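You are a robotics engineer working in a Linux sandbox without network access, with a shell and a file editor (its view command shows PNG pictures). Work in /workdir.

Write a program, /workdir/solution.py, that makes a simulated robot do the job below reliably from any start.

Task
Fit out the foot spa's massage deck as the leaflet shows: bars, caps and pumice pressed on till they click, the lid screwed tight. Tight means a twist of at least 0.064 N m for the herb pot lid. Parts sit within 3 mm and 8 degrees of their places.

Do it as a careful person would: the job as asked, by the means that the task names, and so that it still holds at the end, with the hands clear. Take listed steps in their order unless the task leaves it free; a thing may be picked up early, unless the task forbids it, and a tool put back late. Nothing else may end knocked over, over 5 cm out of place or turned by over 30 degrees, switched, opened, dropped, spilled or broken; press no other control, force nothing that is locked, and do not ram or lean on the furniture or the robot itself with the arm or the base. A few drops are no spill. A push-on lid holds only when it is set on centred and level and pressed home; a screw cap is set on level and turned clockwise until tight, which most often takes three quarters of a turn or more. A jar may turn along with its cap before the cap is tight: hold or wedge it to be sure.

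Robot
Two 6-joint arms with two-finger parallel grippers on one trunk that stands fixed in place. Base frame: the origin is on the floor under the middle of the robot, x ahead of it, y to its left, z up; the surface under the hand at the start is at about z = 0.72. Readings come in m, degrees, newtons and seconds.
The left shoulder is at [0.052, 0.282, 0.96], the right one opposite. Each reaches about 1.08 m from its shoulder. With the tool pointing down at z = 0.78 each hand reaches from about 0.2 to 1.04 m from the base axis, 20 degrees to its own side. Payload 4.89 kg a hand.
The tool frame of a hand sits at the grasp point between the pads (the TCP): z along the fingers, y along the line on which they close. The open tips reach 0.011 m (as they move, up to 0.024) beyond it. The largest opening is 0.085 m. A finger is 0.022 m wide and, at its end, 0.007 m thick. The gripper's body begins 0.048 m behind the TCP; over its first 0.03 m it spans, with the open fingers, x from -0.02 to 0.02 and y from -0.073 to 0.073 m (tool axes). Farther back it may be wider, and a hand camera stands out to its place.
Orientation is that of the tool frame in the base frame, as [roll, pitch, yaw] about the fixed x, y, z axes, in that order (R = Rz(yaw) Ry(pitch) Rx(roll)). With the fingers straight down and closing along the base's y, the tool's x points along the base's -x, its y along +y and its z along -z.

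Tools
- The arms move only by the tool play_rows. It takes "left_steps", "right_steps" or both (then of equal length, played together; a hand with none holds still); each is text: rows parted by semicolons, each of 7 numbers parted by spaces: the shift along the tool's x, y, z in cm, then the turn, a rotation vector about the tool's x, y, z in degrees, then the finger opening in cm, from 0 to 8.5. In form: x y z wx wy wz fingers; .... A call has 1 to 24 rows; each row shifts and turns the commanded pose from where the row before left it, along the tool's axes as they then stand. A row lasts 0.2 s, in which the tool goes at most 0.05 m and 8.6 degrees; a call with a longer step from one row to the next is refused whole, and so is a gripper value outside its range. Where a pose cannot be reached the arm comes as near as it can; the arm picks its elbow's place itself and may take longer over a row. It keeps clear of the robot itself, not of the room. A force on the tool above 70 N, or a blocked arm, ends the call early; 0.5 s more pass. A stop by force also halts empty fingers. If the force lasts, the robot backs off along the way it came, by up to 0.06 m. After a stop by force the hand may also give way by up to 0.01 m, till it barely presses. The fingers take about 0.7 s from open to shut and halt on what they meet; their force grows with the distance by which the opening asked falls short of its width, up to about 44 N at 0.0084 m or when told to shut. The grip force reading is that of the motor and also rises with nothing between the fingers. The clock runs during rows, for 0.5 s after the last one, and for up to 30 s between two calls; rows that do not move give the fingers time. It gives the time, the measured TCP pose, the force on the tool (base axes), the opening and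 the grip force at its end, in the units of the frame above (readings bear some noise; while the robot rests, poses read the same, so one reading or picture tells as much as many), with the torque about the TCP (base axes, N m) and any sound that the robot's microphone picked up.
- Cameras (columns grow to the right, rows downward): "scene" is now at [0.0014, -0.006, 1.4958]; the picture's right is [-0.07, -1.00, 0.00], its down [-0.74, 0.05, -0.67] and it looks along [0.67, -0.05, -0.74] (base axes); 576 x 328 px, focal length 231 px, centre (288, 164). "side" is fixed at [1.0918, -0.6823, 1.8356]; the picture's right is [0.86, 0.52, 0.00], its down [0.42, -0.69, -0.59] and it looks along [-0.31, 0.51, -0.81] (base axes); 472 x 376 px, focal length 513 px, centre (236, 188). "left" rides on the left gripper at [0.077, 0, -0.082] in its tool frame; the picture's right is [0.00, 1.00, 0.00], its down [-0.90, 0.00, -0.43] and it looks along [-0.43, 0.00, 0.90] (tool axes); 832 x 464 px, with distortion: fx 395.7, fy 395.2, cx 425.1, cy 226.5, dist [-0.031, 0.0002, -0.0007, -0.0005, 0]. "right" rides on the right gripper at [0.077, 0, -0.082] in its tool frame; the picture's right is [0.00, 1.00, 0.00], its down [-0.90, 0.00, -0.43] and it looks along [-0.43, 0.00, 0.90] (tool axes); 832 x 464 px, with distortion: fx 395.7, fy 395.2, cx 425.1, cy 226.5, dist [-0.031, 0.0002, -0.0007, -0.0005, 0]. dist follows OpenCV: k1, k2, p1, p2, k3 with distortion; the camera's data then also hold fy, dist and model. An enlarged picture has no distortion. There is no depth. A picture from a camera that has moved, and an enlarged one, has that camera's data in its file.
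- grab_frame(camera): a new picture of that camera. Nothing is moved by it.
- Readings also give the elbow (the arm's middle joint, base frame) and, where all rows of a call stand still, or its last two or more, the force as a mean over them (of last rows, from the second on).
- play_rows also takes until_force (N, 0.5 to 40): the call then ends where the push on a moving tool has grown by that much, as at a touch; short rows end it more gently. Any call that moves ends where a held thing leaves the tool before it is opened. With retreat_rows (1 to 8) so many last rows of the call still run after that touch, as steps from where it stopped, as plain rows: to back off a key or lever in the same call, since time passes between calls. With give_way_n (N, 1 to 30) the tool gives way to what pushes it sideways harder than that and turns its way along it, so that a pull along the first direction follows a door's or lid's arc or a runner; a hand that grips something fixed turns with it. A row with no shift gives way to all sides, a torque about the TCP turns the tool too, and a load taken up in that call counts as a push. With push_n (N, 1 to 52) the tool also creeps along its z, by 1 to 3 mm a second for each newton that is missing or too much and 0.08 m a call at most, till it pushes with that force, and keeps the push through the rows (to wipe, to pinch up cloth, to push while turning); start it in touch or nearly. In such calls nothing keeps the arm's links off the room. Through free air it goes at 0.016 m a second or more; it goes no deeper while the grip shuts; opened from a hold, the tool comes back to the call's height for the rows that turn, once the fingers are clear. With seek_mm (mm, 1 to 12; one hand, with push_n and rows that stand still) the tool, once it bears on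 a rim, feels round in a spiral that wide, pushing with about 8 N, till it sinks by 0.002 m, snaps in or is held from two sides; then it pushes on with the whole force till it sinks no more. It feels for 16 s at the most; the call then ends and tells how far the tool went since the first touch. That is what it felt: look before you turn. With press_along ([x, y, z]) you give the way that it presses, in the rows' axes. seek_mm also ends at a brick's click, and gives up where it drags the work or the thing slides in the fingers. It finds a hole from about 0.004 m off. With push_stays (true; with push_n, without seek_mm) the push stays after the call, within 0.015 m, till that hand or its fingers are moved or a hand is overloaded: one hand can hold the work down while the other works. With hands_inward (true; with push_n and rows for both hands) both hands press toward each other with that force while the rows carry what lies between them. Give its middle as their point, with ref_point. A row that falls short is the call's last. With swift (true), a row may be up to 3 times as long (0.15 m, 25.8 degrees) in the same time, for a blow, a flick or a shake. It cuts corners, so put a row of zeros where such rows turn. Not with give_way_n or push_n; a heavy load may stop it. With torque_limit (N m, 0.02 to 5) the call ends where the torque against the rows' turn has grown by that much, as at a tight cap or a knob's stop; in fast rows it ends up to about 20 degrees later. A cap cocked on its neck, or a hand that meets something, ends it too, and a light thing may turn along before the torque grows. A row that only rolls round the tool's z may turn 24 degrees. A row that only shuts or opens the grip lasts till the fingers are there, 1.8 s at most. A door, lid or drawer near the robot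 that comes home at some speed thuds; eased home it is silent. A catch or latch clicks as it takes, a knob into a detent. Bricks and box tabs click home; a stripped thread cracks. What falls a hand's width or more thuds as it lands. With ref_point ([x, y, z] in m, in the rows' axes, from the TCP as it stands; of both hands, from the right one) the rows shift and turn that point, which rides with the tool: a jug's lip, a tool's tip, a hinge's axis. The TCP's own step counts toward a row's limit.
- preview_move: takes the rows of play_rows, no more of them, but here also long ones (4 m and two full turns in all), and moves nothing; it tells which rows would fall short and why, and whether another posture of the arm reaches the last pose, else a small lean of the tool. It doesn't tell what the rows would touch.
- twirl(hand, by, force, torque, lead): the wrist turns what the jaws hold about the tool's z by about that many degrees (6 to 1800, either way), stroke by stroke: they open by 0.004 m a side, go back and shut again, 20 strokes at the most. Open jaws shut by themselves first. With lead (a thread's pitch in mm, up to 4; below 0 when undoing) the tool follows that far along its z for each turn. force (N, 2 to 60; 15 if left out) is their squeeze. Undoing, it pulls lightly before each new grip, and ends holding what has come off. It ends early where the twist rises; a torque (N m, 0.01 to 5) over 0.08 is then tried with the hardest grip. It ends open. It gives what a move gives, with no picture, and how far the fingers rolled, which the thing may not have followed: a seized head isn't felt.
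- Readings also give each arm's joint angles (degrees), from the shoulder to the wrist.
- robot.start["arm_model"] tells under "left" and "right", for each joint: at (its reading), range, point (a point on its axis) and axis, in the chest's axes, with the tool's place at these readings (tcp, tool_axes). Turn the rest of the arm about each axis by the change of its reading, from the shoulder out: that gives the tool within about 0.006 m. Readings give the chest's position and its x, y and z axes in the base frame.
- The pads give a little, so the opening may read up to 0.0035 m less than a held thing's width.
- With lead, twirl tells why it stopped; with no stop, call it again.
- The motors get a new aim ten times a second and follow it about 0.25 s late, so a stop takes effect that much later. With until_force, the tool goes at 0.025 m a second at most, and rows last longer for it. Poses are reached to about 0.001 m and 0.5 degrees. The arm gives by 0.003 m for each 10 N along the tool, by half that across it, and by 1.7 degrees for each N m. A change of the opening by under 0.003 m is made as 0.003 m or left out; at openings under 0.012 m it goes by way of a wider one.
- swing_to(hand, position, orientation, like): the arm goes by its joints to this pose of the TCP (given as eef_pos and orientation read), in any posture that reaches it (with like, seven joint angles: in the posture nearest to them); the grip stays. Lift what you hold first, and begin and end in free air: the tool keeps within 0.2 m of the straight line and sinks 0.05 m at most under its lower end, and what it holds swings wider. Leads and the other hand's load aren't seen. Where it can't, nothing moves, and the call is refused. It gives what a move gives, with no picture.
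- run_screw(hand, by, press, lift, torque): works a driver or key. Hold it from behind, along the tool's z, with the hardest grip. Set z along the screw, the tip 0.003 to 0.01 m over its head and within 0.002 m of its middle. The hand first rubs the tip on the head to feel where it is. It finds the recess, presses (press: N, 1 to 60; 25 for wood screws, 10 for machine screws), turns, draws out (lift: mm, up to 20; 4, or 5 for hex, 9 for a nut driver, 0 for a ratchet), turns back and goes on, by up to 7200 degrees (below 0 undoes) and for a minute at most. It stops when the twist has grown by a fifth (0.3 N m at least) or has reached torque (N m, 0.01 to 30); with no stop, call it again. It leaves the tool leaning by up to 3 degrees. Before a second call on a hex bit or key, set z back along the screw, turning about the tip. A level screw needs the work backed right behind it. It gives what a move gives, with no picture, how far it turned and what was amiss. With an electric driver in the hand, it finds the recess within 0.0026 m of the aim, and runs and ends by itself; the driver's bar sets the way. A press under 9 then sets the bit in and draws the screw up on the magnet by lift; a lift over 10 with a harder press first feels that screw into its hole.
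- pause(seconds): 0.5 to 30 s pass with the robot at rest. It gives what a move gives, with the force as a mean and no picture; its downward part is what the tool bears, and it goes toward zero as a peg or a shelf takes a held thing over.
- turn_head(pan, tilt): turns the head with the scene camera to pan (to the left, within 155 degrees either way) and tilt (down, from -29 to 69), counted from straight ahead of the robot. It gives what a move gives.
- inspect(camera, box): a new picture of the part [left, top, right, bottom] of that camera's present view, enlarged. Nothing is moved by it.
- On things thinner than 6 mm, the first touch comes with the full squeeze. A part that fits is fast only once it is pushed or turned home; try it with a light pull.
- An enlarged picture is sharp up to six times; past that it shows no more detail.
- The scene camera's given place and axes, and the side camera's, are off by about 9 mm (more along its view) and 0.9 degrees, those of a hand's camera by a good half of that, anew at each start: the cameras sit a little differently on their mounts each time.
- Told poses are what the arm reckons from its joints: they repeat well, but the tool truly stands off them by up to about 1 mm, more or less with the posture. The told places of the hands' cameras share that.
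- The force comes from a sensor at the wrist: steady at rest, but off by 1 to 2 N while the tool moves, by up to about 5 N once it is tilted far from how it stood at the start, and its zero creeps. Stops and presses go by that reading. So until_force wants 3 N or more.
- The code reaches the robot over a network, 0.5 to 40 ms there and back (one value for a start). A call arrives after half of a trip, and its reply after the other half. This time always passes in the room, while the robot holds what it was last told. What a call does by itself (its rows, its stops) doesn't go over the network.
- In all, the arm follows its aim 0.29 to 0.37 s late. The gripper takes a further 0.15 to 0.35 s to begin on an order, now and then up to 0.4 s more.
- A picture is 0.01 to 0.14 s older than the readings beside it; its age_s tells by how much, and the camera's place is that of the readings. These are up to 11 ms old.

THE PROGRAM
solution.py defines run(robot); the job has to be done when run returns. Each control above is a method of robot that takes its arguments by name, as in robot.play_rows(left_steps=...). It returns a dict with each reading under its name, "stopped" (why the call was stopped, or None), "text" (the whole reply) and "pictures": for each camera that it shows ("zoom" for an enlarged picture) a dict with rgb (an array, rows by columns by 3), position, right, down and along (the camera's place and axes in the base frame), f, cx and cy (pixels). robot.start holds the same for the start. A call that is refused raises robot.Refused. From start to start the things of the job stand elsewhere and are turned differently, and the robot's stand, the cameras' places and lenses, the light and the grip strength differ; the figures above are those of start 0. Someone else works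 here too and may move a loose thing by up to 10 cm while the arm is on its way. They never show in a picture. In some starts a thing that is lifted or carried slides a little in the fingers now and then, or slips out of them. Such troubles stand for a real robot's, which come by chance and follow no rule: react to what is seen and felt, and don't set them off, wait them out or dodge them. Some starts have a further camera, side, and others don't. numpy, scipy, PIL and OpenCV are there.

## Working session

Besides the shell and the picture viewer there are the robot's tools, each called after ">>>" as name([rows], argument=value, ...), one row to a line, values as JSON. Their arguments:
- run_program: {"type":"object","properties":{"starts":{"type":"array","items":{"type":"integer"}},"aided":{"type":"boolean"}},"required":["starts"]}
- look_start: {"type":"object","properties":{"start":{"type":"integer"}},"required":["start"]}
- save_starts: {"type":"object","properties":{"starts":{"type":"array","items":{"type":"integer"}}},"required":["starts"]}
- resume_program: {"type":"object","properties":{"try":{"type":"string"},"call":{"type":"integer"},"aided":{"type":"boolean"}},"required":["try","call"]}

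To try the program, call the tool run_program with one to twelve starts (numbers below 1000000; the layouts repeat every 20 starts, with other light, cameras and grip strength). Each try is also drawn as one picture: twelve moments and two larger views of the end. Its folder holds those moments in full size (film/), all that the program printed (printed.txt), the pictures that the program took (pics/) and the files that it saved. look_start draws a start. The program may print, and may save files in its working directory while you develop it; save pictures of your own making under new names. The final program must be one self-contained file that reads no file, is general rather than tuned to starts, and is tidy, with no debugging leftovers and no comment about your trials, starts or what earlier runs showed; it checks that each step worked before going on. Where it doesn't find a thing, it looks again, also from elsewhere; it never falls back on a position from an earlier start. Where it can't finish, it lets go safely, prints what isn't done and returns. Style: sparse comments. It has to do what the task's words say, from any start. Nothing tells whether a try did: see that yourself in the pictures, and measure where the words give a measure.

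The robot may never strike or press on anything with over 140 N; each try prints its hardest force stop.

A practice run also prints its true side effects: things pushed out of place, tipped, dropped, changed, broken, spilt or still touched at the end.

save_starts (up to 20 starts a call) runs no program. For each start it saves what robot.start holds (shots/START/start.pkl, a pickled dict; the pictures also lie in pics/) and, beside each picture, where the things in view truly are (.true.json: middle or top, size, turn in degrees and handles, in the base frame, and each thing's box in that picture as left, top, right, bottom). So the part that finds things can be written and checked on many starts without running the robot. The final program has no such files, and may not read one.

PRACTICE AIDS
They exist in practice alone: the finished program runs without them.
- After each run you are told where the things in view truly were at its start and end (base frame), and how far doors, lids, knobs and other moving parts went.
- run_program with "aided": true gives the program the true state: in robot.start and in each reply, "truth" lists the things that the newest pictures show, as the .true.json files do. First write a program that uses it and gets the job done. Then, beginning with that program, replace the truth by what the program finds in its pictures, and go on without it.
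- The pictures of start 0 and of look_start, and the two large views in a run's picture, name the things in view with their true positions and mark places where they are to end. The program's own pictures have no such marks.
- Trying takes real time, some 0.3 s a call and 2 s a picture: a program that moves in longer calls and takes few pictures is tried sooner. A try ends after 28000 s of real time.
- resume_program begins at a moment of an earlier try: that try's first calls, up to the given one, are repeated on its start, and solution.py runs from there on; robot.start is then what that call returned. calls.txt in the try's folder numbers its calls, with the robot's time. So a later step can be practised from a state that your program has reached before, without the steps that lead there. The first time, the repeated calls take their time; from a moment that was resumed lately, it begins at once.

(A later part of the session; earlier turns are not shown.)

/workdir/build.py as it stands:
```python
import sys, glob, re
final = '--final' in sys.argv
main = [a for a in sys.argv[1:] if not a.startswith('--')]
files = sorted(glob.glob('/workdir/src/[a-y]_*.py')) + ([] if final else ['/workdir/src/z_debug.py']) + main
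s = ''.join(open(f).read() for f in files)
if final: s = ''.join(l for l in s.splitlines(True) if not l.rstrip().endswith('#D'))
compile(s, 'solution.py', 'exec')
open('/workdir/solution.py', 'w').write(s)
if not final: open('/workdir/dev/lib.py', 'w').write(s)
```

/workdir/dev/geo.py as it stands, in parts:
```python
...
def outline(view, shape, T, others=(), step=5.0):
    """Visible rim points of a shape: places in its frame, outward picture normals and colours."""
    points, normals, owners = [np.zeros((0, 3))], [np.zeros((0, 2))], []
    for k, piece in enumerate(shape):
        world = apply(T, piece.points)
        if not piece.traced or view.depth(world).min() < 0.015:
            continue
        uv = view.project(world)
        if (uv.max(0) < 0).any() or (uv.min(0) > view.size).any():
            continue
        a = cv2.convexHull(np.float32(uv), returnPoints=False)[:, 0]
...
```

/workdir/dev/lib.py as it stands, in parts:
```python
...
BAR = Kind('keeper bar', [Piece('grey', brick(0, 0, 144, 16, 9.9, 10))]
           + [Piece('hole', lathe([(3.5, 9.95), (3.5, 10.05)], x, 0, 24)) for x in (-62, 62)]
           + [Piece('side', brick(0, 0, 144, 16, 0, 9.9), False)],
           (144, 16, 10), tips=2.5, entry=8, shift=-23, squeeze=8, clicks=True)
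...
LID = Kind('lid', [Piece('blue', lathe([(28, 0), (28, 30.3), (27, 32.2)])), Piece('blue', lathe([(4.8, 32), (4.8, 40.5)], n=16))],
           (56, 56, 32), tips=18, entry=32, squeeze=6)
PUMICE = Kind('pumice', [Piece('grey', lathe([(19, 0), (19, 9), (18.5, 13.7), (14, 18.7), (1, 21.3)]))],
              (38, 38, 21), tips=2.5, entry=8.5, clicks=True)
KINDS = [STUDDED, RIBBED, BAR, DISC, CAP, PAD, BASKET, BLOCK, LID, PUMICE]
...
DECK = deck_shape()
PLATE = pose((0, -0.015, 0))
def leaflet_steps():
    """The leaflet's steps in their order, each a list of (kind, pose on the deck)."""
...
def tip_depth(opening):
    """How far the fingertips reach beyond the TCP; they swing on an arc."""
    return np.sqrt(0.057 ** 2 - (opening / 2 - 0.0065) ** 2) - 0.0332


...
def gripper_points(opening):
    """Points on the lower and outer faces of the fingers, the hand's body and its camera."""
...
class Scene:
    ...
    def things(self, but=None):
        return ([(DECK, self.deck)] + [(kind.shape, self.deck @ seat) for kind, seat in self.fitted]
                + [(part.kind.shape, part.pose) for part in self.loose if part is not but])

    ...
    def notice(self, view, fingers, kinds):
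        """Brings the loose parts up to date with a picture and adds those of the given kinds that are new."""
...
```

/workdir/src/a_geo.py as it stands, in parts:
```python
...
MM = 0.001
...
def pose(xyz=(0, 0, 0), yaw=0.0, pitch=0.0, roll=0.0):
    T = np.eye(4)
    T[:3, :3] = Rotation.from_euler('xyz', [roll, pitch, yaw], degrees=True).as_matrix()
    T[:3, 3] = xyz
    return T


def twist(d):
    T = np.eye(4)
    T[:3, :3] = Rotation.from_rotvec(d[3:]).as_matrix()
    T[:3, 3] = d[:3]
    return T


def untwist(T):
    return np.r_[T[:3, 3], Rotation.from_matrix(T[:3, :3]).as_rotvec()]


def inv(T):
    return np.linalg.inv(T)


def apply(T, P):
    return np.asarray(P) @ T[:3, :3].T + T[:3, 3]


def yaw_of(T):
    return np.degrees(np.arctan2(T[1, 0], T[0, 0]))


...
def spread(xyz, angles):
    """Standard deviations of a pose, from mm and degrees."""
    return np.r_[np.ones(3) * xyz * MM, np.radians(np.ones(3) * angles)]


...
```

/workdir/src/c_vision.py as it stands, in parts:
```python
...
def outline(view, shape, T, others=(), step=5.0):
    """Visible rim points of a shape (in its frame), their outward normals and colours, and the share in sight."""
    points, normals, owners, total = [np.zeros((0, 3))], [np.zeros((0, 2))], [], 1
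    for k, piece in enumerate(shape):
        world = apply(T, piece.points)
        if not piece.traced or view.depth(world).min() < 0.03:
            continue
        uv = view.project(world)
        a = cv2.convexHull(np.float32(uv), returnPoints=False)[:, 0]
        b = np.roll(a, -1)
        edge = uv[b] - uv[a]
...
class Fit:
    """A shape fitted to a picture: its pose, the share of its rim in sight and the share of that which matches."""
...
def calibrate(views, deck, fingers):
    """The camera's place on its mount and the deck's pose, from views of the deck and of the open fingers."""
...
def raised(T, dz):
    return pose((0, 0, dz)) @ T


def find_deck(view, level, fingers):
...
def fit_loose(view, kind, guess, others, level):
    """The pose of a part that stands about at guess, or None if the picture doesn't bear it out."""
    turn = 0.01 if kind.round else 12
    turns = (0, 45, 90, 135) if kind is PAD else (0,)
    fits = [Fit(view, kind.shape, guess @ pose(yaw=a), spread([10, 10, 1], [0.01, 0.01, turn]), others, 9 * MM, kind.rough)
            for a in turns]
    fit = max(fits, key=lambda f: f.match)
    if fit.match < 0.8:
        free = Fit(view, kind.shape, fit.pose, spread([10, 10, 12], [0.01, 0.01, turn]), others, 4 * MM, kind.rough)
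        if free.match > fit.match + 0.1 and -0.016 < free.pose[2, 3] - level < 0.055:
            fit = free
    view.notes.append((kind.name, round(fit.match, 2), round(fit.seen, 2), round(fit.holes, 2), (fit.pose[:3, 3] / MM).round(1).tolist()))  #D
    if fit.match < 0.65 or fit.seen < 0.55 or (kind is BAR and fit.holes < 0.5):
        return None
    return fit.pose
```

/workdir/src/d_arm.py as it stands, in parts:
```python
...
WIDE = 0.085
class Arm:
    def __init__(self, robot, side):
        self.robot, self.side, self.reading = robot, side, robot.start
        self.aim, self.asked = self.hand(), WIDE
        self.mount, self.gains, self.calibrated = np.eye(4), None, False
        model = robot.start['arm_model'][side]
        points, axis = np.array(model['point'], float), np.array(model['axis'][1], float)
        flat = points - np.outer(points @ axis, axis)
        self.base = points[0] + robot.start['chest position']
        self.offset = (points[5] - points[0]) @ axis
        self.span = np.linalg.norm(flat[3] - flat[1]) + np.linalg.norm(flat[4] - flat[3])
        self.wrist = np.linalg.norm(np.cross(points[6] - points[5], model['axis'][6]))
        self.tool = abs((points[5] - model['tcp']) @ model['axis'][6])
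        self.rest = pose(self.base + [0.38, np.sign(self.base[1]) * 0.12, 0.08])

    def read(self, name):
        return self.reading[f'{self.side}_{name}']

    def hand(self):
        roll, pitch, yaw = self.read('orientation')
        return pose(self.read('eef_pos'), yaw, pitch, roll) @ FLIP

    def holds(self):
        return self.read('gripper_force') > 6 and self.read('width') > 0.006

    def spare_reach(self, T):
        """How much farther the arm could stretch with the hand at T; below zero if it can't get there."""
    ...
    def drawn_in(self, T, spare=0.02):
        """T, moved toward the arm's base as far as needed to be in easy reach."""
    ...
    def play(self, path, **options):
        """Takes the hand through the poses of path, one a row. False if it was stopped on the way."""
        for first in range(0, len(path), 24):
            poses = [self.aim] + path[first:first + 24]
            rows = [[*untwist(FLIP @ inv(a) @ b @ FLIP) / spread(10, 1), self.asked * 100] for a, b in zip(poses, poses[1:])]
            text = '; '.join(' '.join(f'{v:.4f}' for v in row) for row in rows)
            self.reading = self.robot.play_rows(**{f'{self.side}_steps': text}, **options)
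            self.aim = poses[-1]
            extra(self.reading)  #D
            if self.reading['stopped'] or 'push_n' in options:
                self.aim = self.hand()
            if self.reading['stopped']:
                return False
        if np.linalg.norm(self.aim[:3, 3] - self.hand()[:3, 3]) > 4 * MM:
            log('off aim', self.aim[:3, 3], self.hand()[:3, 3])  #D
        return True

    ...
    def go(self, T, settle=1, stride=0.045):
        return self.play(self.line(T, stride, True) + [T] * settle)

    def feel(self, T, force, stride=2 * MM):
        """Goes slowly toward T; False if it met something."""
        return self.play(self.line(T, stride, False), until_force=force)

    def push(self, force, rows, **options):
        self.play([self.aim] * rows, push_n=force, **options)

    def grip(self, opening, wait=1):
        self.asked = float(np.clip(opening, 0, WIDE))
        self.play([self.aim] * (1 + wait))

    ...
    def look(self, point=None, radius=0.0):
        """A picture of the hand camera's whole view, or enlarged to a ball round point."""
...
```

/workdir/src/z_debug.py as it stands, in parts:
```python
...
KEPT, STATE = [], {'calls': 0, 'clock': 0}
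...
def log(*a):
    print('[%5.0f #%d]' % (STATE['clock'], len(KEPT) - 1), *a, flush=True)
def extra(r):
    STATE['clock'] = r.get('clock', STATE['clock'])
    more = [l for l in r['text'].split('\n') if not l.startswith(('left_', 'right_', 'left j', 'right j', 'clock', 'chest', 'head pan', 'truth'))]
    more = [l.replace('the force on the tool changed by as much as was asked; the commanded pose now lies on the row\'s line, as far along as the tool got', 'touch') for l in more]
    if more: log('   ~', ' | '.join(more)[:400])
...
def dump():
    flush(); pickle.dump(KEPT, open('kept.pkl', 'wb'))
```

```bash
cd /workdir && python3 - <<'E'
s=open('src/c_vision.py').read()
s=s.replace("if free.match > fit.match + 0.1 and -0.016","if free.match > max(fit.match + 0.1, 0.78) and -0.016")
s=s.replace("view.notes.append((kind.name, round(fit.match, 2), round(fit.seen, 2), round(fit.holes, 2), (fit.pose[:3, 3] / MM).round(1).tolist()))","view.notes.append('%s m%.2f s%.2f h%.2f %s' % (kind.name, fit.match, fit.seen, fit.holes, (fit.pose[:3, 3] / MM).round(1)))")
s=s.replace("if fit.match < 0.65 or fit.seen < 0.55 or (kind is BAR and fit.holes < 0.5):","if fit.match < (0.6 if kind is PUMICE else 0.7) or fit.seen < 0.65 or (kind is BAR and fit.holes < 0.5):")
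s=s.replace("points, normals, owners, total = [np.zeros((0, 3))], [np.zeros((0, 2))], [], 1","points, normals, owners = [np.zeros((0, 3))], [np.zeros((0, 2))], []")
open('src/c_vision.py','w').write(s)
s=open('src/d_arm.py').read()
s=s.replace("""        if np.linalg.norm(self.aim[:3, 3] - self.hand()[:3, 3]) > 4 * MM:
""","""        if np.linalg.norm(self.aim[:3, 3] - self.hand()[:3, 3]) > 4 * MM:  #D
""")
s=s.replace("self.mount, self.gains, self.calibrated = np.eye(4), None, False","self.mount, self.gains, self.level = np.eye(4), None, None")
open('src/d_arm.py','w').write(s)
s=open('src/z_debug.py').read()
s+='''def fmt(T):
    return '(%.1f %.1f %.1f | %.1f %.1f %.1f)' % (*(T[:3, 3] / MM), *Rotation.from_matrix(T[:3, :3]).as_euler('xyz', True))
def fs(fit):
    return 'm%.2f s%.2f r%.2f' % (fit.match, fit.seen, getattr(fit, 'rms', 9))
def force(arm):
    return 'F%s T%s w%.1f g%.0f' % (np.round(arm.read('force'), 1), np.round(arm.read('torque'), 3), arm.read('width') / MM, arm.read('gripper_force'))
'''
open('src/z_debug.py','w').write(s)
E
cat > src/f_job.py <<'E'


# ---------------------------------------------------------------- the job

class Setback(Exception):
    pass


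def grip_on(kind):
    """The hand's pose in the frame of a part that it holds."""
    return pose((kind.shift, 0, kind.tips + tip_depth(kind.width)))


def turns_of(kind):
    return range(0, 360, 15) if kind.round else (0, 180)


def apart(A, B):
    return np.linalg.norm(A[:2, 3] - B[:2, 3])


class Job:
    def __init__(self, robot):
        self.robot, self.scene = robot, Scene()
        self.arms = [Arm(robot, side) for side in ('right', 'left')]
        STATE['ctx'] = lambda: (self.scene.deck, [(p.kind.name, p.pose) for p in self.scene.loose], [(k.name, s) for k, s in self.scene.fitted])  #D

    # ------------------------------------------------------------ getting about and looking

    def travel(self, arm, T, hang=0.024):
        """Goes to T by way of a height at which what hangs below the TCP clears everything."""
        floor = self.scene.top() + 0.012 + hang
        if arm.aim[2, 3] < floor - MM:
            arm.go(raised(arm.aim, floor - arm.aim[2, 3]), 0)
        arm.go(raised(T, max(floor - T[2, 3], 0)), 2)
        if T[2, 3] < floor - MM and not arm.feel(T, 6, 4 * MM):
            raise Setback('the hand met something on its way down')

    def park(self, arm):
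        if apart(arm.aim, arm.rest) > 0.01:
            if self.scene.deck is None:
                arm.go(arm.rest)
            else:
                self.travel(arm, arm.rest)

    def use(self, arm):
        for other in self.arms:
            if other is not arm:
                self.park(other)
        if arm.level is None:
            self.get_bearings(arm)
        self.scene.deck[2, 3] = arm.level

    def get_bearings(self, arm):
        """Finds the deck, and from several views of it how the camera sits on its mount."""
        side, fingers = np.sign(arm.base[1]), arm.fingers()
        for x, y in ((0.55, 0.12), (0.42, 0.05), (0.55, -0.08), (0.6, 0.3)):
            arm.go(pose((x, y * side, 1.08)), 2)
            views = [arm.look()]
            deck = find_deck(views[0], 0.725, fingers)
            if deck is None:
                continue
            deck = pose(deck[:3, 3], yaw_of(deck))
            for yaw, height in ((-70, 0.15), (0, 0.11), (70, 0.15)):
                arm.go(arm.drawn_in(pose((deck @ PLATE)[:3, 3] + [0, 0, height], yaw * side) @ pose((-0.02, 0, 0))), 2)
                views.append(arm.look())
            mount, deck, quality = calibrate(views, deck, fingers)
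            log(arm.side, 'mount', fmt(mount), 'deck', fmt(deck), '%.2f' % quality)  #D
            if quality > 0.5:
                arm.mount, arm.level, self.scene.deck = mount, deck[2, 3], pose(deck[:3, 3], yaw_of(deck))
                for view in views:
                    self.scene.notice(view, fingers, KINDS)
                return
        raise Setback('the deck was not found')

    def glance(self, arm, kinds=KINDS):
        view = arm.look()
        self.scene.notice(view, arm.fingers(), kinds)
        return view

    def search(self, kinds):
        """Looks over the table from one place after another till a part of one of these kinds turns up."""
        for x, y, z, yaw in ((-0.2, 0.16, 0.24, 0), (-0.2, -0.16, 0.24, 0), (-0.03, 0.2, 0.2, 0), (-0.03, -0.2, 0.2, 0),
                             (-0.05, 0.1, 0.22, 90), (-0.05, -0.1, 0.22, -90), (-0.1, 0.1, 0.22, -110), (-0.1, -0.1, 0.22, 110)):
            arm = self.arms[y > 0]
            self.use(arm)
            arm.asked = WIDE
            self.travel(arm, arm.drawn_in(self.scene.deck @ pose((x, y, z), yaw)))
            self.glance(arm)
            if any(part.kind in kinds for part in self.scene.loose):
                return
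        raise Setback(f'no {kinds[0].name} was found')

    # ------------------------------------------------------------ choosing

    def best_turn(self, arm, kind, T, grip, margins, but=None):
        """(score, turn, opening) of the best way for this arm to stand about a part at T, or None."""
        options = []
        for turn in turns_of(kind):
            H = T @ pose(yaw=turn) @ grip
            spare = min(arm.spare_reach(H), arm.spare_reach(raised(H, 0.07)))
            if spare < 0.003:
                continue
            for margin in margins:
                opening = kind.width + 2 * margin * MM
                room = self.scene.room(apply(H, gripper_points(opening)), but) / MM
                score = min(room, margin - 1, 6) - 10 * (room < 0.5) + 100 * min(spare, 0.03) - abs(yaw_of(H)) / 90
                options.append((score, turn, opening))
        return max(options, default=None)

    def way_to_pick(self, arm, part):
        return self.best_turn(arm, part.kind, part.pose, grip_on(part.kind), (9, 6, 4), part)

    def way_to_seat(self, arm, kind, T):
        return self.best_turn(arm, kind, T, grip_on(kind), (3,))

    def choose(self, seats):
        options = []
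        for arm in self.arms:
            picks = [(self.way_to_pick(arm, part), part) for part in self.scene.loose if any(part.kind is k for k, _ in seats)]
            for i, (kind, seat) in enumerate(seats):
                place = self.way_to_seat(arm, kind, self.scene.deck @ seat)
                busy = apart(arm.aim, arm.rest) > 0.01
                options += [(pick[0] + place[0] + 2 * busy - 0.3 * i, arm, part, i)
                            for pick, part in picks if pick and place and part.kind is kind]
        return max(options, key=lambda option: option[0], default=None)

    # ------------------------------------------------------------ taking a part

    def pick(self, arm, part):
        """Takes a part up and gives its pose in the hand."""
        kind, scene = part.kind, self.scene
        for _ in range(4):
            way = self.way_to_pick(arm, part)
            if way is None:
                raise Setback(f'the {kind.name} is out of reach')
            H, arm.asked = part.pose @ pose(yaw=way[1]) @ grip_on(kind), way[2]
            self.travel(arm, arm.drawn_in(raised(H, 0.07) @ pose((0.015, 0, 0)), 0.003))
            before = part.pose
            view = self.glance(arm)
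            log('look', kind.name, way, view.notes[:0], part.pose is not None and fmt(part.pose))  #D
            if part not in scene.loose:
                raise Setback(f'the {kind.name} is no longer where it was')
            if apart(before, part.pose) < 0.012:
                break
        way = self.way_to_pick(arm, part)
        if way is None:
            raise Setback(f'the {kind.name} is out of reach')
        T, arm.asked = part.pose @ pose(yaw=way[1]), way[2]
        T = pose(T[:3, 3], yaw_of(T))
        H = T @ grip_on(kind)
        arm.go(raised(H, 0.05), 2)
        if not arm.feel(H, 6, 3.5 * MM):
            raise Setback(f'a finger met something at the {kind.name}')
        view = arm.look()
        fit = Fit(view, kind.shape, T, spread([4, 4, 0.1], [0.01, 0.01, 0.01 if kind.round else 3]),
                  scene.things(part) + [(arm.fingers(), view.hand)], 4 * MM, kind.rough)
        log('  around', fs(fit), 'vs above', fmt(inv(T) @ fit.pose), 'hand off', fmt(inv(H) @ view.hand))  #D
        if fit.match < 0.5 or apart(fit.pose, T) > 0.004:
            raise Setback(f'the {kind.name} is not between the fingers')
        arm.grip(kind.width - kind.squeeze, 2)
        log('  grip', force(arm))  #D
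        if not arm.holds() or abs(arm.read('width') - kind.width + 0.002) > 0.005:
            raise Setback(f'the grip on the {kind.name} failed')
        held = inv(view.hand) @ fit.pose
        held = pose(held[:3, 3] * [1, 0, 1])
        held = self.in_hand(arm, arm.look(), kind, held)  #D
        scene.loose.remove(part)
        return held

    def in_hand(self, arm, view, kind, held):
        others = [(arm.fingers(), view.hand)]
        turn = 0.01 if kind.round else 1
        fit = Fit(view, kind.shape, view.hand @ held, spread([3, 1, 0.05], [0.1, 0.1, turn]), others, 3 * MM, kind.rough)
        free = Fit(view, kind.shape, fit.pose, spread([5, 1, 5], [1, 8, turn]), others, 3 * MM, kind.rough)  #D
        log('  held', fs(fit), fmt(inv(view.hand) @ fit.pose), 'free', fs(free), fmt(inv(view.hand) @ free.pose))  #D
        return inv(view.hand) @ fit.pose

    # ------------------------------------------------------------ seating it

    def sight_deck(self, view, others):
        scene = self.scene
        others = others + scene.things()[1:]
        fit = Fit(view, DECK, scene.deck, spread([2, 2, 0.05], [0.01, 0.01, 0.3]), others, 3 * MM)
        free = Fit(view, DECK, scene.deck, spread([2, 2, 2], [0.01, 0.01, 0.3]), others, 3 * MM)  #D
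        log('  deck', fs(fit), fmt(fit.pose), 'free', fs(free), fmt(free.pose))  #D
        if fit.match > 0.45:
            scene.deck = fit.pose

    def offer(self, arm, kind, seat, held):
        """Brings the held part just over its seat, guided by pictures; gives the hand's pose for the part at home."""
        scene, over = self.scene, kind.entry + 0.005
        self.travel(arm, raised(scene.deck @ seat @ inv(held), over), -held[2, 3])
        for _ in range(4):
            if not arm.holds():
                raise Setback(f'the {kind.name} slipped out')
            view = arm.look()
            held = self.in_hand(arm, view, kind, held)
            self.sight_deck(view, [(arm.fingers(), view.hand), (kind.shape, view.hand @ held)])
            home = scene.deck @ seat @ inv(held)
            miss = untwist(inv(view.hand @ held) @ raised(scene.deck @ seat, over))
            log('  miss', fmt(twist(miss)))  #D
            if np.linalg.norm(miss[:2]) + abs(miss[5]) * kind.length / 2 * (not kind.round) < 0.45 * MM:
                break
            arm.go(raised(home, over) @ inv(view.hand) @ arm.aim, 2)
        return home

    def lower(self, arm, home, force):
        arm.feel(raised(arm.aim, home[2, 3] - arm.hand()[2, 3] - 0.003), force, 1.2 * MM)
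        return arm.hand()[2, 3] - home[2, 3]

    def release(self, arm, kind):
        arm.grip(kind.width + 0.006, 2)
        arm.go(raised(arm.aim, 0.05), 2)

    def press(self, arm, kind, seat):
        top = self.scene.deck @ seat @ pose((0, 0, kind.height + tip_depth(0)))
        top = pose(top[:3, 3], yaw_of(arm.aim))
        arm.grip(0)
        arm.go(raised(top, 0.014))
        arm.feel(raised(top, -0.003), 4, 1.5 * MM)
        log('  tips touch %.1f' % ((arm.hand()[2, 3] - top[2, 3]) / MM), force(arm))  #D
        for f in (15, 30, 50):
            arm.push(f, 6)
            log('  press', f, '%.1f' % ((arm.hand()[2, 3] - top[2, 3]) / MM), force(arm))  #D
        arm.go(raised(arm.aim, 0.03))

    def screw(self, arm, home):
        for _ in range(2):
            arm.reading = self.robot.twirl(hand=arm.side, by=720, force=20, torque=0.1, lead=3)
            arm.aim = arm.hand()
            extra(arm.reading)  #D
            log('  twirl', fmt(inv(home) @ arm.hand()), force(arm))  #D

    def confirm(self, arm, kind, seat):
        scene = self.scene
        arm.asked = WIDE
        H = scene.deck @ seat
        self.travel(arm, arm.drawn_in(pose(H[:3, 3] + [0, 0, 0.11], yaw_of(arm.aim)), 0.003))
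        view = self.glance(arm, [])
        others = [(arm.fingers(), view.hand)]
        self.sight_deck(view, others + [(kind.shape, H)])
        fit = Fit(view, kind.shape, scene.deck @ seat, spread([3, 3, 3], [2, 2, 0.01 if kind.round else 2]), others + scene.things(), 4 * MM, kind.rough)
        log('  seated', fs(fit), fmt(inv(scene.deck @ seat) @ fit.pose))  #D

    def fit_part(self, arm, part, seat):
        kind = part.kind
        log('==', arm.side, kind.name, fmt(part.pose), '->', fmt(seat))  #D
        self.use(arm)
        held = self.pick(arm, part)
        turned = seat @ pose(yaw=self.way_to_seat(arm, kind, self.scene.deck @ seat)[1])
        home = self.offer(arm, kind, turned, held)
        gap = self.lower(arm, home, 4)
        log('  gap %.1f' % (gap / MM), force(arm))  #D
        if kind.clicks:
            arm.push(12, 6)
            log('  pushed %.1f' % ((arm.hand()[2, 3] - home[2, 3]) / MM), force(arm))  #D
        if kind is LID:
            self.screw(arm, home)
        self.release(arm, kind)
        if kind.clicks:
            self.press(arm, kind, seat)
        self.confirm(arm, kind, seat)
        self.scene.fitted.append((kind, seat))

    def fit_out(self):
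        self.use(self.arms[0])
        self.use(self.arms[1])
        for seats in leaflet_steps():
            setbacks = 0
            while seats:
                try:
                    choice = self.choose(seats)
                    if choice is None:
                        self.search([kind for kind, _ in seats])
                        setbacks += 1
                        continue
                    _, arm, part, i = choice
                    self.fit_part(arm, part, seats[i][1])
                    del seats[i]
                except Setback as setback:
                    log('SETBACK', setback)  #D
                    setbacks += 1
                    for arm in self.arms:
                        if arm.asked < arm.read('width'):
                            arm.grip(arm.read('width') + 0.01)
                if setbacks > 3:
                    return


def run(robot):
    job = Job(robot)
    try:
        job.fit_out()
        for arm in job.arms:
            job.park(arm)
    finally:  #D
        dump()  #D
E
sed -i 's/if choice is None:/if choice is None and setbacks > 3: return\n                    if choice is None:/' src/f_job.py
python3 build.py
```

```text
(no output)
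```

>>> run_program(starts=[0])

```text
start 0: the program ran to its end; ended at 364 s after 222 calls; force stops 0; side effects: none; picture: runs/008_start0/film.png
truly, at the start (base frame, m): ribbed roller middle [0.868, 0.248, 0.741], turned -102.0 degrees; studded roller middle [0.815, 0.135, 0.741], turned -90.0 degrees; ribbed roller middle [0.815, 0.195, 0.741], turned -90.0 degrees; ribbed roller middle [0.705, 0.195, 0.741], turned -90.0 degrees; studded roller middle [0.746, 0.263, 0.741], turned 173.0 degrees; ribbed roller middle [0.705, 0.135, 0.741], turned -90.0 degrees; heel disc middle [0.585, 0.24, 0.734], turned -83.0 degrees; toe pad middle [0.643, -0.275, 0.736], turned 174.0 degrees; heel disc middle [0.585, 0.155, 0.734], turned -89.0 degrees; toe pad middle [0.823, -0.345, 0.736], turned -32.0 degrees; herb basket middle [0.762, -0.3, 0.743], turned -83.0 degrees; pressed herb block middle [0.869, -0.157, 0.74], turned -87.0 degrees; keeper bar middle [0.605, 0.015, 0.733], turned -89.0 degrees; keeper bar middle [0.552, 0.015, 0.733], turned -89.0 degrees; keeper bar middle [0.552, -0.165, 0.733], turned -89.0 degrees; disc cap middle [0.638, 0.145, 0.735], turned -136.0 degrees
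truly, at the end (base frame, m): ribbed roller middle [0.706, -0.004, 0.759], turned -90.0 degrees; studded roller middle [0.785, -0.051, 0.759], turned -90.0 degrees; ribbed roller middle [0.786, -0.004, 0.759], turned -90.0 degrees; ribbed roller middle [0.705, -0.096, 0.759], turned -90.0 degrees; studded roller middle [0.705, -0.05, 0.759], turned 90.0 degrees; ribbed roller middle [0.786, -0.096, 0.759], turned -90.0 degrees; heel disc middle [0.585, 0.24, 0.734], turned -83.0 degrees; toe pad middle [0.643, -0.275, 0.736], turned 174.0 degrees; heel disc middle [0.585, 0.155, 0.734], turned -89.0 degrees; toe pad middle [0.823, -0.345, 0.736], turned -32.0 degrees; herb basket middle [0.762, -0.3, 0.743], turned -83.0 degrees; pressed herb block middle [0.869, -0.157, 0.74], turned -87.0 degrees; keeper bar middle [0.629, -0.058, 0.733], turned -88.0 degrees; keeper bar middle [0.825, -0.05, 0.772], turned -90.0 degrees; keeper bar middle [0.745, -0.05, 0.772], turned -90.0 degrees; disc cap middle [0.638, 0.145, 0.735], turned -136.0 degrees
vs above (-0.0 0.1 -0.0 | -0.0 -0.0 0.0) hand off (1.0 -0.5 0.9 | -0.2 0.3 0.3)
[  320 #63]   grip F[0.  0.6 1.3] T[-0.13  0.04 -0.02] w16.0 g30
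[  320 #64]   held m0.96 s0.77 r0.03 (22.0 0.0 -27.1 | -0.0 -0.0 0.2) free m0.96 s0.77 r0.02 (22.2 0.1 -27.4 | -0.0 -0.2 0.2)
[  325 #65]   held m0.82 s0.77 r0.03 (22.1 -0.0 -27.1 | -0.0 -0.0 0.1) free m0.83 s0.77 r0.03 (22.0 0.0 -27.8 | -0.0 0.5 0.2)
[  325 #65]   deck m0.53 s0.24 r0.04 (745.8 -49.5 730.0 | 0.0 -0.1 0.0) free m0.54 s0.24 r0.04 (745.8 -49.5 730.0 | 0.0 -0.1 0.0)
[  325 #65]   miss (0.0 0.8 -1.0 | 0.1 -0.0 -0.1)
[  327 #66]   held m0.86 s0.77 r0.04 (22.0 -0.0 -27.1 | -0.0 -0.0 0.1) free m0.85 s0.77 r0.04 (22.0 -0.0 -27.6 | -0.0 0.3 0.1)
[  327 #66]   deck m0.56 s0.24 r0.09 (745.6 -49.7 730.1 | 0.0 -0.1 0.0) free m0.57 s0.24 r0.04 (745.6 -49.7 730.2 | 0.0 -0.1 0.0)
[  327 #66]   miss (-0.0 -0.2 0.0 | 0.1 0.0 -0.0)
[  330 #66]    ~ stopped in row 13 (left hand): touch
[  330 #66]   gap 0.7 F[-0.5 -0.1  1.2] T[-0.05 -0.07 -0.01] w16.0 g31
[  332 #66]   pushed 0.1 F[-3.  -0.7 11.2] T[-0.17  0.03  0.02] w16.0 g31
[  336 #66] off aim [ 0.7462 -0.0271  0.8459] [ 0.7453 -0.0272  0.8397]
[  337 #66] off aim [ 0.7462 -0.0271  0.8459] [ 0.746  -0.027   0.8398]
[  339 #66] off aim [ 0.7455 -0.0498  0.8161] [ 0.7449 -0.0497  0.8095]
[  341 #66]    ~ stopped in row 8 (left hand): touch
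[  341 #66]   tips touch 1.1 F[-0.6  0.   1.4] T[-0.02 -0.03 -0.01] w0.0 g34
[  343 #66]    ~ heard: snap
[  343 #66]   press 15 0.0 F[-4.5  2.4 15.5] T[ 0.05  0.07 -0.01] w0.0 g34
[  344 #66]   press 30 -0.1 F[-8.7  4.8 30.3] T[0.13 0.16 0.  ] w0.0 g34
[  346 #66]   press 50 -0.2 F[-14.1   8.2  49.2] T[0.16 0.27 0.01] w0.0 g34
[  348 #66] off aim [ 0.7448 -0.0498  0.8319] [ 0.7451 -0.0498  0.8052]
[  349 #66] off aim [ 0.7456 -0.0498  0.8787] [ 0.7466 -0.0499  0.8524]
[  349 #67]   deck m0.63 s0.40 r0.07 (746.1 -49.9 730.1 | 0.0 -0.1 0.0) free m0.63 s0.40 r0.07 (746.1 -49.8 730.1 | 0.0 -0.1 0.0)
[  349 #67]   seated m0.96 s1.00 r0.06 (0.8 0.2 0.2 | -0.0 0.4 -0.0)
[  349 #67] == left keeper bar (629.1 -58.0 728.9 | -0.0 -0.0 92.3) -> (-80.0 0.0 38.6 | 0.0 0.0 90.0)
[  352 #67] off aim [ 0.6288 -0.05    0.8252] [ 0.629  -0.05    0.8001]
[  352 #68] look keeper bar (np.float64(-10.911268339342922), 180, 0.024) [] (629.1 -57.8 729.3 | -0.0 -0.0 92.3)
[  354 #68] off aim [ 0.6281 -0.0348  0.8056] [ 0.6289 -0.0351  0.7809]
[  356 #68]    ~ stopped in row 9 (left hand): touch
[  356 #68] SETBACK a finger met something at the keeper bar
```

```bash
cd /workdir && cut -c1-200 runs/008_start0/printed.txt | head -120
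```

```text
[   18 #3] right mount (1.4 0.4 -4.7 | 0.1 -0.1 0.6) deck (744.9 -50.2 728.1 | -0.0 0.0 0.1) 0.80
[   44 #7] left mount (-3.3 -1.5 0.5 | -0.1 -0.3 0.2) deck (745.8 -49.6 730.0 | 0.0 -0.0 0.0) 0.79
[   44 #7] == left studded roller (806.1 116.5 744.6 | 0.0 0.0 0.1) -> (40.0 0.0 18.2 | 0.0 0.0 0.0)
[   52 #8] look studded roller (np.float64(8.999230463861096), 0, 0.044000000000000004) [] False
[   52 #8] SETBACK the studded roller is no longer where it was
[   54 #8] == left studded roller (815.6 135.5 729.6 | 0.0 0.0 0.2) -> (40.0 0.0 18.2 | 0.0 0.0 0.0)
[   55 #9] look studded roller (np.float64(8.564146882732228), 0, 0.044000000000000004) [] (815.6 135.8 729.5 | 0.0 0.0 -0.1)
[   61 #10]   around m1.00 s1.00 r0.93 vs above (-0.2 -0.3 -0.0 | -0.0 0.0 0.1) hand off (-0.9 -0.4 0.2 | 0.3 0.2 0.2)
[   63 #10]   grip F[-0.3 -0.2  0.3] T[ 0.04 -0.04  0.03] w25.2 g17
[   63 #11]   held m0.79 s1.00 r0.63 (1.0 0.0 -29.7 | -0.0 0.0 -0.0) free m0.89 s1.00 r0.38 (-5.2 -0.1 -22.6 | 0.1 8.7 0.4)
[   68 #12]   held m0.95 s1.00 r0.96 (0.8 0.1 -29.7 | -0.0 0.0 0.2) free m0.99 s1.00 r0.47 (-5.5 -0.2 -22.2 | 0.1 9.6 0.5)
[   68 #12]   deck m0.75 s0.46 r0.09 (745.4 -49.7 730.0 | 0.0 -0.0 0.0) free m0.75 s0.46 r0.09 (745.4 -49.7 730.0 | 0.0 -0.0 0.0)
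[   68 #12]   miss (0.1 0.5 -0.6 | 0.1 -0.2 -0.3)
[   70 #13]   held m0.97 s1.00 r0.93 (0.8 0.1 -29.7 | -0.0 0.1 0.1) free m0.98 s1.00 r0.39 (-4.1 0.1 -23.9 | -0.0 7.6 0.4)
[   70 #13]   deck m0.78 s0.46 r0.08 (745.8 -49.8 730.0 | 0.0 -0.0 0.0) free m0.78 s0.46 r0.08 (745.8 -49.8 730.0 | 0.0 -0.0 0.0)
[   70 #13]   miss (-0.0 -0.5 0.4 | 0.1 0.3 0.3)
[   72 #14]   held m0.85 s1.00 r0.81 (0.8 0.2 -29.7 | -0.0 0.1 0.1) free m0.94 s1.00 r0.50 (-3.9 0.2 -24.2 | -0.0 7.4 0.6)
[   72 #14]   deck m0.79 s0.46 r0.09 (745.5 -49.6 729.9 | 0.0 -0.0 0.1) free m0.78 s0.46 r0.08 (745.5 -49.6 729.8 | 0.0 -0.0 0.0)
[   72 #14]   miss (-0.0 0.2 0.0 | -0.3 -0.2 -0.2)
[   78 #14]    ~ stopped in row 24 (left hand): touch
[   78 #14]   gap -0.7 F[-0.6 -0.3  0.6] T[ 0.07 -0.08  0.01] w25.2 g18
[   82 #15]   deck m0.77 s0.61 r0.11 (745.7 -49.5 730.0 | 0.0 -0.0 0.0) free m0.77 s0.61 r0.09 (745.6 -49.5 730.2 | 0.0 -0.0 0.1)
[   82 #15]   seated m1.00 s0.84 r0.48 (-4.1 -0.4 4.5 | 0.2 -0.1 0.2)
[   82 #15] == left ribbed roller (815.4 195.7 730.0 | 0.0 0.0 0.1) -> (40.0 46.0 18.2 | 0.0 0.0 0.0)
[   86 #16] look ribbed roller (np.float64(8.998469141290068), 0, 0.044000000000000004) [] (815.5 195.6 730.1 | 0.0 0.0 0.1)
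[   92 #17]   around m0.94 s1.00 r0.06 vs above (-0.5 -0.2 -0.0 | 0.0 0.0 -0.1) hand off (1.0 -0.1 0.2 | -0.2 0.1 0.0)
[   93 #17]   grip F[-0.4 -0.4  0.4] T[ 0.04 -0.05  0.  ] w25.6 g17
[   93 #18]   held m0.88 s1.00 r0.09 (-1.6 0.0 -29.7 | 0.0 0.0 -0.0) free m0.91 s1.00 r0.08 (-1.9 0.1 -30.0 | 0.0 1.6 0.0)
[   98 #19]   held m0.94 s0.95 r0.13 (-1.7 -0.1 -29.7 | 0.0 0.0 -0.2) free m0.93 s0.98 r0.16 (-0.7 0.0 -30.7 | 0.1 -0.9 -0.1)
[   98 #19]   deck m0.72 s0.38 r0.06 (745.9 -49.8 730.0 | 0.0 -0.0 0.1) free m0.72 s0.38 r0.06 (745.9 -49.8 729.9 | 0.0 -0.0 0.1)
[   98 #19]   miss (-1.0 0.4 -0.4 | 0.2 -0.1 0.1)
[  100 #20]   held m0.86 s0.94 r0.13 (-1.6 -0.1 -29.7 | 0.0 0.1 -0.2) free m0.83 s0.95 r0.11 (-1.0 -0.0 -30.5 | 0.0 -0.6 -0.1)
[  100 #20]   deck m0.72 s0.38 r0.06 (745.7 -49.7 730.0 | 0.0 -0.0 0.1) free m0.72 s0.38 r0.06 (745.7 -49.7 730.0 | 0.0 -0.0 0.1)
[  100 #20]   miss (-0.2 0.2 -0.7 | -0.3 0.4 0.1)
[  106 #20]    ~ stopped in row 24 (left hand): touch
[  106 #20]   gap -0.3 F[ 0.3 -0.5  0.2] T[0.06 0.03 0.01] w25.2 g17
[  111 #21]   deck m0.72 s0.59 r0.12 (745.5 -49.6 730.0 | 0.0 -0.0 0.1) free m0.72 s0.59 r0.13 (745.5 -49.6 730.0 | 0.0 -0.0 0.1)
[  111 #21]   seated m0.92 s0.92 r0.07 (-0.2 -0.1 0.8 | -0.1 1.1 0.0)
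[  111 #21] == left ribbed roller (705.5 137.2 728.4 | -0.0 0.0 0.3) -> (40.0 -46.0 18.2 | 0.0 0.0 0.0)
[  113 #22] look ribbed roller (np.float64(8.997057741272972), 0, 0.044000000000000004) [] (705.7 135.3 729.5 | -0.0 0.0 0.0)
[  119 #23]   around m0.97 s1.00 r0.11 vs above (-0.3 -0.1 0.1 | -0.0 -0.0 -0.2) hand off (0.0 -0.4 0.4 | -0.2 0.0 0.1)
[  121 #23]   grip F[-0.3  0.1  0.2] T[-0.01 -0.05  0.  ] w25.6 g17
[  121 #24]   held m0.90 s0.99 r0.15 (-0.6 -0.0 -29.8 | 0.0 -0.0 -0.4) free m0.91 s0.99 r0.08 (-1.1 0.0 -29.9 | -0.1 1.4 -0.3)
[  127 #25]   held m0.83 s0.99 r0.16 (-0.7 0.1 -29.8 | 0.0 0.0 -0.4) free m0.93 s1.00 r0.23 (0.2 0.1 -30.7 | -0.0 -0.9 -0.2)
[  127 #25]   deck m0.70 s0.41 r0.05 (745.7 -49.6 730.0 | 0.0 -0.0 0.0) free m0.69 s0.41 r0.06 (745.7 -49.5 730.1 | 0.0 -0.0 0.0)
[  127 #25]   miss (0.8 0.1 -1.7 | 0.2 -0.1 0.4)
[  129 #26]   held m0.85 s0.99 r0.18 (-0.7 0.0 -29.8 | 0.0 0.0 -0.4) free m0.93 s1.00 r0.24 (0.4 0.1 -30.9 | 0.0 -0.9 -0.2)
[  129 #26]   deck m0.68 s0.40 r0.07 (745.7 -49.4 730.0 | 0.0 -0.0 0.0) free m0.68 s0.40 r0.06 (745.7 -49.4 729.9 | 0.0 -0.0 0.0)
[  129 #26]   miss (-0.3 0.2 0.3 | 0.2 -0.1 -0.1)
[  135 #26]    ~ stopped in row 24 (left hand): touch
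[  135 #26]   gap -0.7 F[-0.3 -0.5  0.7] T[ 0.1  -0.04  0.01] w25.6 g17
[  140 #27]   deck m0.73 s0.59 r0.10 (745.7 -49.6 730.1 | 0.0 -0.0 0.0) free m0.73 s0.59 r0.08 (745.7 -49.6 730.3 | 0.0 -0.0 0.0)
[  140 #27]   seated m0.97 s0.91 r0.07 (-0.4 0.0 1.1 | 0.1 1.1 0.3)
[  140 #27] == left ribbed roller (705.7 195.3 729.5 | -0.0 0.0 0.1) -> (-40.0 -46.0 18.2 | 0.0 0.0 0.0)
[  144 #28] look ribbed roller (np.float64(8.999089826296297), 0, 0.044000000000000004) [] (705.2 195.6 729.9 | -0.0 0.0 0.1)
[  149 #29]   around m0.94 s1.00 r0.07 vs above (-0.1 -0.3 -0.0 | -0.0 0.0 -0.2) hand off (-0.6 -0.5 2.5 | 0.1 -0.2 -0.1)
[  151 #29]   grip F[-1.5 -0.3  3.5] T[ 0.07 -0.13  0.01] w25.6 g17
[  151 #30]   held m0.82 s0.99 r0.17 (0.6 -0.0 -32.0 | 0.0 0.0 -0.1) free m0.84 s0.99 r0.10 (0.2 -0.0 -32.3 | 0.0 1.7 -0.1)
[  157 #31]   held m0.78 s1.00 r0.18 (0.6 -0.0 -32.0 | 0.0 0.0 -0.0) free m0.79 s1.00 r0.15 (1.3 0.1 -33.0 | 0.0 -0.3 0.1)
[  157 #31]   deck m0.92 s0.62 r0.04 (745.6 -49.8 730.0 | 0.0 -0.0 0.0) free m0.92 s0.62 r0.04 (745.6 -49.8 730.0 | 0.0 -0.0 0.0)
[  157 #31]   miss (0.0 0.6 -0.7 | -0.1 0.1 0.0)
[  159 #32]   held m0.77 s1.00 r0.22 (0.7 -0.0 -32.0 | -0.0 0.0 -0.1) free m0.76 s1.00 r0.14 (1.2 0.0 -32.8 | -0.1 -0.4 -0.0)
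[  159 #32]   deck m0.92 s0.62 r0.04 (745.7 -49.7 730.0 | 0.0 -0.0 0.1) free m0.91 s0.62 r0.04 (745.7 -49.7 730.0 | 0.0 -0.0 0.1)
[  159 #32]   miss (-0.0 -0.5 0.0 | -0.0 0.1 0.1)
[  161 #33]   held m0.75 s1.00 r0.20 (0.6 -0.0 -32.0 | -0.0 0.0 -0.1) free m0.76 s1.00 r0.15 (1.3 0.1 -33.0 | -0.0 -0.3 0.1)
[  161 #33]   deck m0.92 s0.62 r0.05 (745.5 -49.9 729.9 | 0.0 -0.1 0.1) free m0.91 s0.62 r0.04 (745.6 -49.9 729.8 | 0.0 -0.1 0.1)
[  161 #33]   miss (0.1 0.6 0.3 | -0.1 0.1 0.0)
[  162 #34]   held m0.79 s1.00 r0.20 (0.7 0.0 -32.0 | -0.0 0.0 -0.0) free m0.80 s1.00 r0.16 (1.3 0.1 -33.0 | -0.0 -0.4 0.1)
[  162 #34]   deck m0.91 s0.62 r0.04 (745.9 -49.7 729.9 | 0.0 -0.1 0.0) free m0.91 s0.62 r0.04 (745.9 -49.7 729.8 | 0.0 -0.1 0.0)
[  162 #34]   miss (-0.6 -0.5 -0.6 | -0.1 -0.4 -0.5)
[  169 #34]    ~ stopped in row 24 (left hand): touch
[  169 #34]   gap -0.0 F[-0.5  0.2  1.6] T[0.   0.05 0.01] w25.6 g17
[  174 #35]   deck m0.85 s0.89 r0.09 (745.7 -49.8 730.0 | 0.0 -0.1 0.1) free m0.84 s0.89 r0.05 (745.6 -49.9 730.2 | 0.0 -0.1 0.1)
[  174 #35]   seated m0.93 s0.91 r0.06 (-0.9 -0.0 1.0 | 0.1 1.2 -0.1)
[  174 #35] == left ribbed roller (868.5 248.8 729.8 | -0.0 -0.0 167.6) -> (-40.0 46.0 18.2 | 0.0 0.0 0.0)
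[  178 #36] look ribbed roller (np.float64(8.862494636201909), 180, 0.044000000000000004) [] (868.4 248.5 729.9 | 0.0 -0.0 167.4)
[  184 #37]   around m0.89 s1.00 r0.08 vs above (-0.3 0.0 0.0 | 0.0 0.0 0.1) hand off (1.0 -0.9 -0.3 | -0.2 0.1 0.0)
[  186 #37]   grip F[ 0.  -0.1  0.3] T[ 0.01 -0.02  0.01] w25.6 g17
[  186 #38]   held m0.79 s1.00 r0.08 (-1.4 0.1 -29.1 | 0.0 0.0 0.2) free m0.79 s1.00 r0.07 (-1.7 0.1 -28.9 | 0.0 0.7 0.2)
[  192 #39]   held m0.80 s1.00 r0.22 (-1.4 -0.1 -29.1 | 0.0 0.0 -0.1) free m0.81 s1.00 r0.14 (-1.0 0.0 -30.1 | -0.1 0.4 0.1)
[  192 #39]   deck m0.91 s0.61 r0.04 (745.8 -49.6 729.9 | 0.0 -0.1 0.0) free m0.91 s0.61 r0.04 (745.8 -49.6 729.9 | 0.0 -0.1 0.0)
[  192 #39]   miss (0.0 0.9 -0.6 | 0.2 -0.1 0.7)
[  194 #40]   held m0.85 s1.00 r0.24 (-1.4 -0.1 -29.1 | 0.0 0.0 -0.1) free m0.84 s1.00 r0.13 (-1.0 0.0 -30.1 | -0.1 0.3 0.2)
[  194 #40]   deck m0.91 s0.60 r0.04 (745.7 -49.7 729.9 | 0.0 -0.1 0.1) free m0.91 s0.60 r0.04 (745.7 -49.7 729.8 | 0.0 -0.1 0.1)
[  194 #40]   miss (0.1 0.8 -0.5 | 0.2 -0.1 -0.2)
[  196 #41]   held m0.77 s1.00 r0.20 (-1.4 -0.1 -29.1 | 0.0 0.0 -0.1) free m0.80 s1.00 r0.13 (-1.2 0.0 -29.9 | -0.1 0.4 0.2)
[  196 #41]   deck m0.91 s0.59 r0.04 (745.7 -49.6 729.9 | 0.0 -0.1 0.0) free m0.91 s0.59 r0.04 (745.7 -49.6 729.9 | 0.0 -0.1 0.0)
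[  196 #41]   miss (0.1 -0.3 0.5 | -0.3 -0.1 -0.3)
[  197 #42]   held m0.84 s1.00 r0.23 (-1.4 -0.1 -29.1 | 0.0 0.1 -0.1) free m0.85 s1.00 r0.15 (-1.1 0.0 -30.0 | -0.1 0.4 0.2)
[  197 #42]   deck m0.91 s0.60 r0.04 (745.7 -49.7 729.9 | 0.0 -0.1 0.1) free m0.91 s0.60 r0.04 (745.7 -49.7 729.9 | 0.0 -0.1 0.1)
[  197 #42]   miss (-0.0 -0.4 -0.1 | 0.2 0.2 0.2)
[  204 #42]    ~ stopped in row 24 (left hand): touch
[  204 #42]   gap -0.1 F[-0.3 -0.6  1. ] T[ 0.01 -0.09 -0.02] w25.6 g17
[  209 #43]   deck m0.83 s0.86 r0.05 (745.9 -49.4 730.0 | 0.0 -0.1 0.1) free m0.84 s0.87 r0.05 (745.8 -49.4 730.0 | 0.0 -0.1 0.1)
[  209 #43]   seated m0.90 s0.93 r0.07 (0.3 0.5 0.9 | 0.1 1.0 0.1)
[  209 #43] == left studded roller (746.6 263.8 729.2 | -0.0 0.0 82.7) -> (-40.0 0.0 18.2 | 0.0 0.0 0.0)
[  214 #44] look studded roller (np.float64(8.081483970985081), 0, 0.044000000000000004) [] (746.2 263.6 728.9 | 0.0 0.0 82.9)
[  220 #45]   around m0.99 s1.00 r0.67 vs above (0.3 -0.2 0.0 | -0.0 -0.0 -0.4) hand off (0.1 0.3 1.9 | 0.2 -0.3 -0.0)
[  222 #45]   grip F[ 0.  -0.2  0. ] T[ 0.04  0.02 -0.01] w25.6 g17
[  222 #46]   held m0.88 s1.00 r0.79 (0.3 -0.2 -31.3 | -0.0 0.0 -0.3) free m0.94 s1.00 r0.36 (-6.8 -0.5 -22.9 | 0.1 10.2 -0.2)
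[  229 #47]   held m0.80 s1.00 r0.82 (0.2 -0.2 -31.3 | -0.0 -0.0 -0.6) free m0.84 s1.00 r0.49 (-3.3 -0.7 -26.0 | 0.1 4.1 -0.2)
[  229 #47]   deck m0.90 s0.63 r0.05 (745.7 -49.7 729.9 | 0.0 -0.1 0.0) free m0.89 s0.63 r0.04 (745.7 -49.7 729.8 | 0.0 -0.1 0.0)
[  229 #47]   miss (0.0 0.7 0.4 | -0.4 -0.1 0.3)
[  231 #48]   held m0.84 s1.00 r0.97 (0.2 -0.2 -31.3 | -0.0 -0.0 -0.7) free m0.88 s1.00 r0.39 (-3.9 -0.8 -25.3 | 0.1 5.0 -0.3)
[  231 #48]   deck m0.90 s0.63 r0.04 (745.7 -49.6 729.9 | 0.0 -0.1 0.1) free m0.90 s0.63 r0.04 (745.7 -49.6 729.9 | 0.0 -0.1 0.1)
[  231 #48]   miss (-0.0 -0.2 -1.0 | 0.1 -0.2 -0.1)
[  236 #48]    ~ stopped in row 24 (left hand): touch
[  236 #48]   gap -0.4 F[ 0.  -0.9  0. ] T[ 0.02  0.02 -0.02] w25.6 g17
[  241 #49]   deck m0.80 s0.82 r0.05 (745.7 -49.5 729.9 | 0.0 -0.1 0.1) free m0.80 s0.81 r0.04 (745.7 -49.5 729.8 | 0.0 -0.1 0.1)
[  241 #49]   seated m0.98 s0.85 r0.28 (-3.6 -0.1 4.3 | 0.1 -0.2 0.1)
[  241 #49] == left keeper bar (605.1 15.8 728.5 | -0.0 -0.0 91.5) -> (80.0 0.0 38.6 | 0.0 0.0 90.0)
[  246 #50] look keeper bar (np.float64(8.016123081073118), 180, 0.034) [] (605.4 15.4 729.4 | -0.0 -0.0 91.4)
[  252 #51]   around m0.16 s0.84 r0.11 vs above (-0.0 4.0 0.0 | -0.0 -0.0 0.3) hand off (0.1 -0.3 0.9 | 0.1 0.0 0.1)
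[  252 #51] SETBACK the keeper bar is not between the fingers
[  253 #51] == left keeper bar (605.4 15.4 729.4 | -0.0 -0.0 91.4) -> (80.0 0.0 38.6 | 0.0 0.0 90.0)
[  256 #52] look keeper bar (np.float64(8.015812367011012), 180, 0.034) [] False
[  256 #52] SETBACK the keeper bar is no longer where it was
[  257 #52] == left keeper bar (552.0 14.9 727.1 | -0.0 -0.0 90.9) -> (80.0 0.0 38.6 | 0.0 0.0 90.0)
[  259 #53] look keeper bar (np.float64(8.01024040649747), 180, 0.034) [] (552.4 15.1 728.9 | -0.0 -0.0 90.9)
[  264 #54]   around m1.00 s0.84 r0.02 vs above (0.1 0.0 -0.0 | -0.0 -0.0 0.0) hand off (0.7 -0.1 1.3 | 0.1 0.1 0.2)
```

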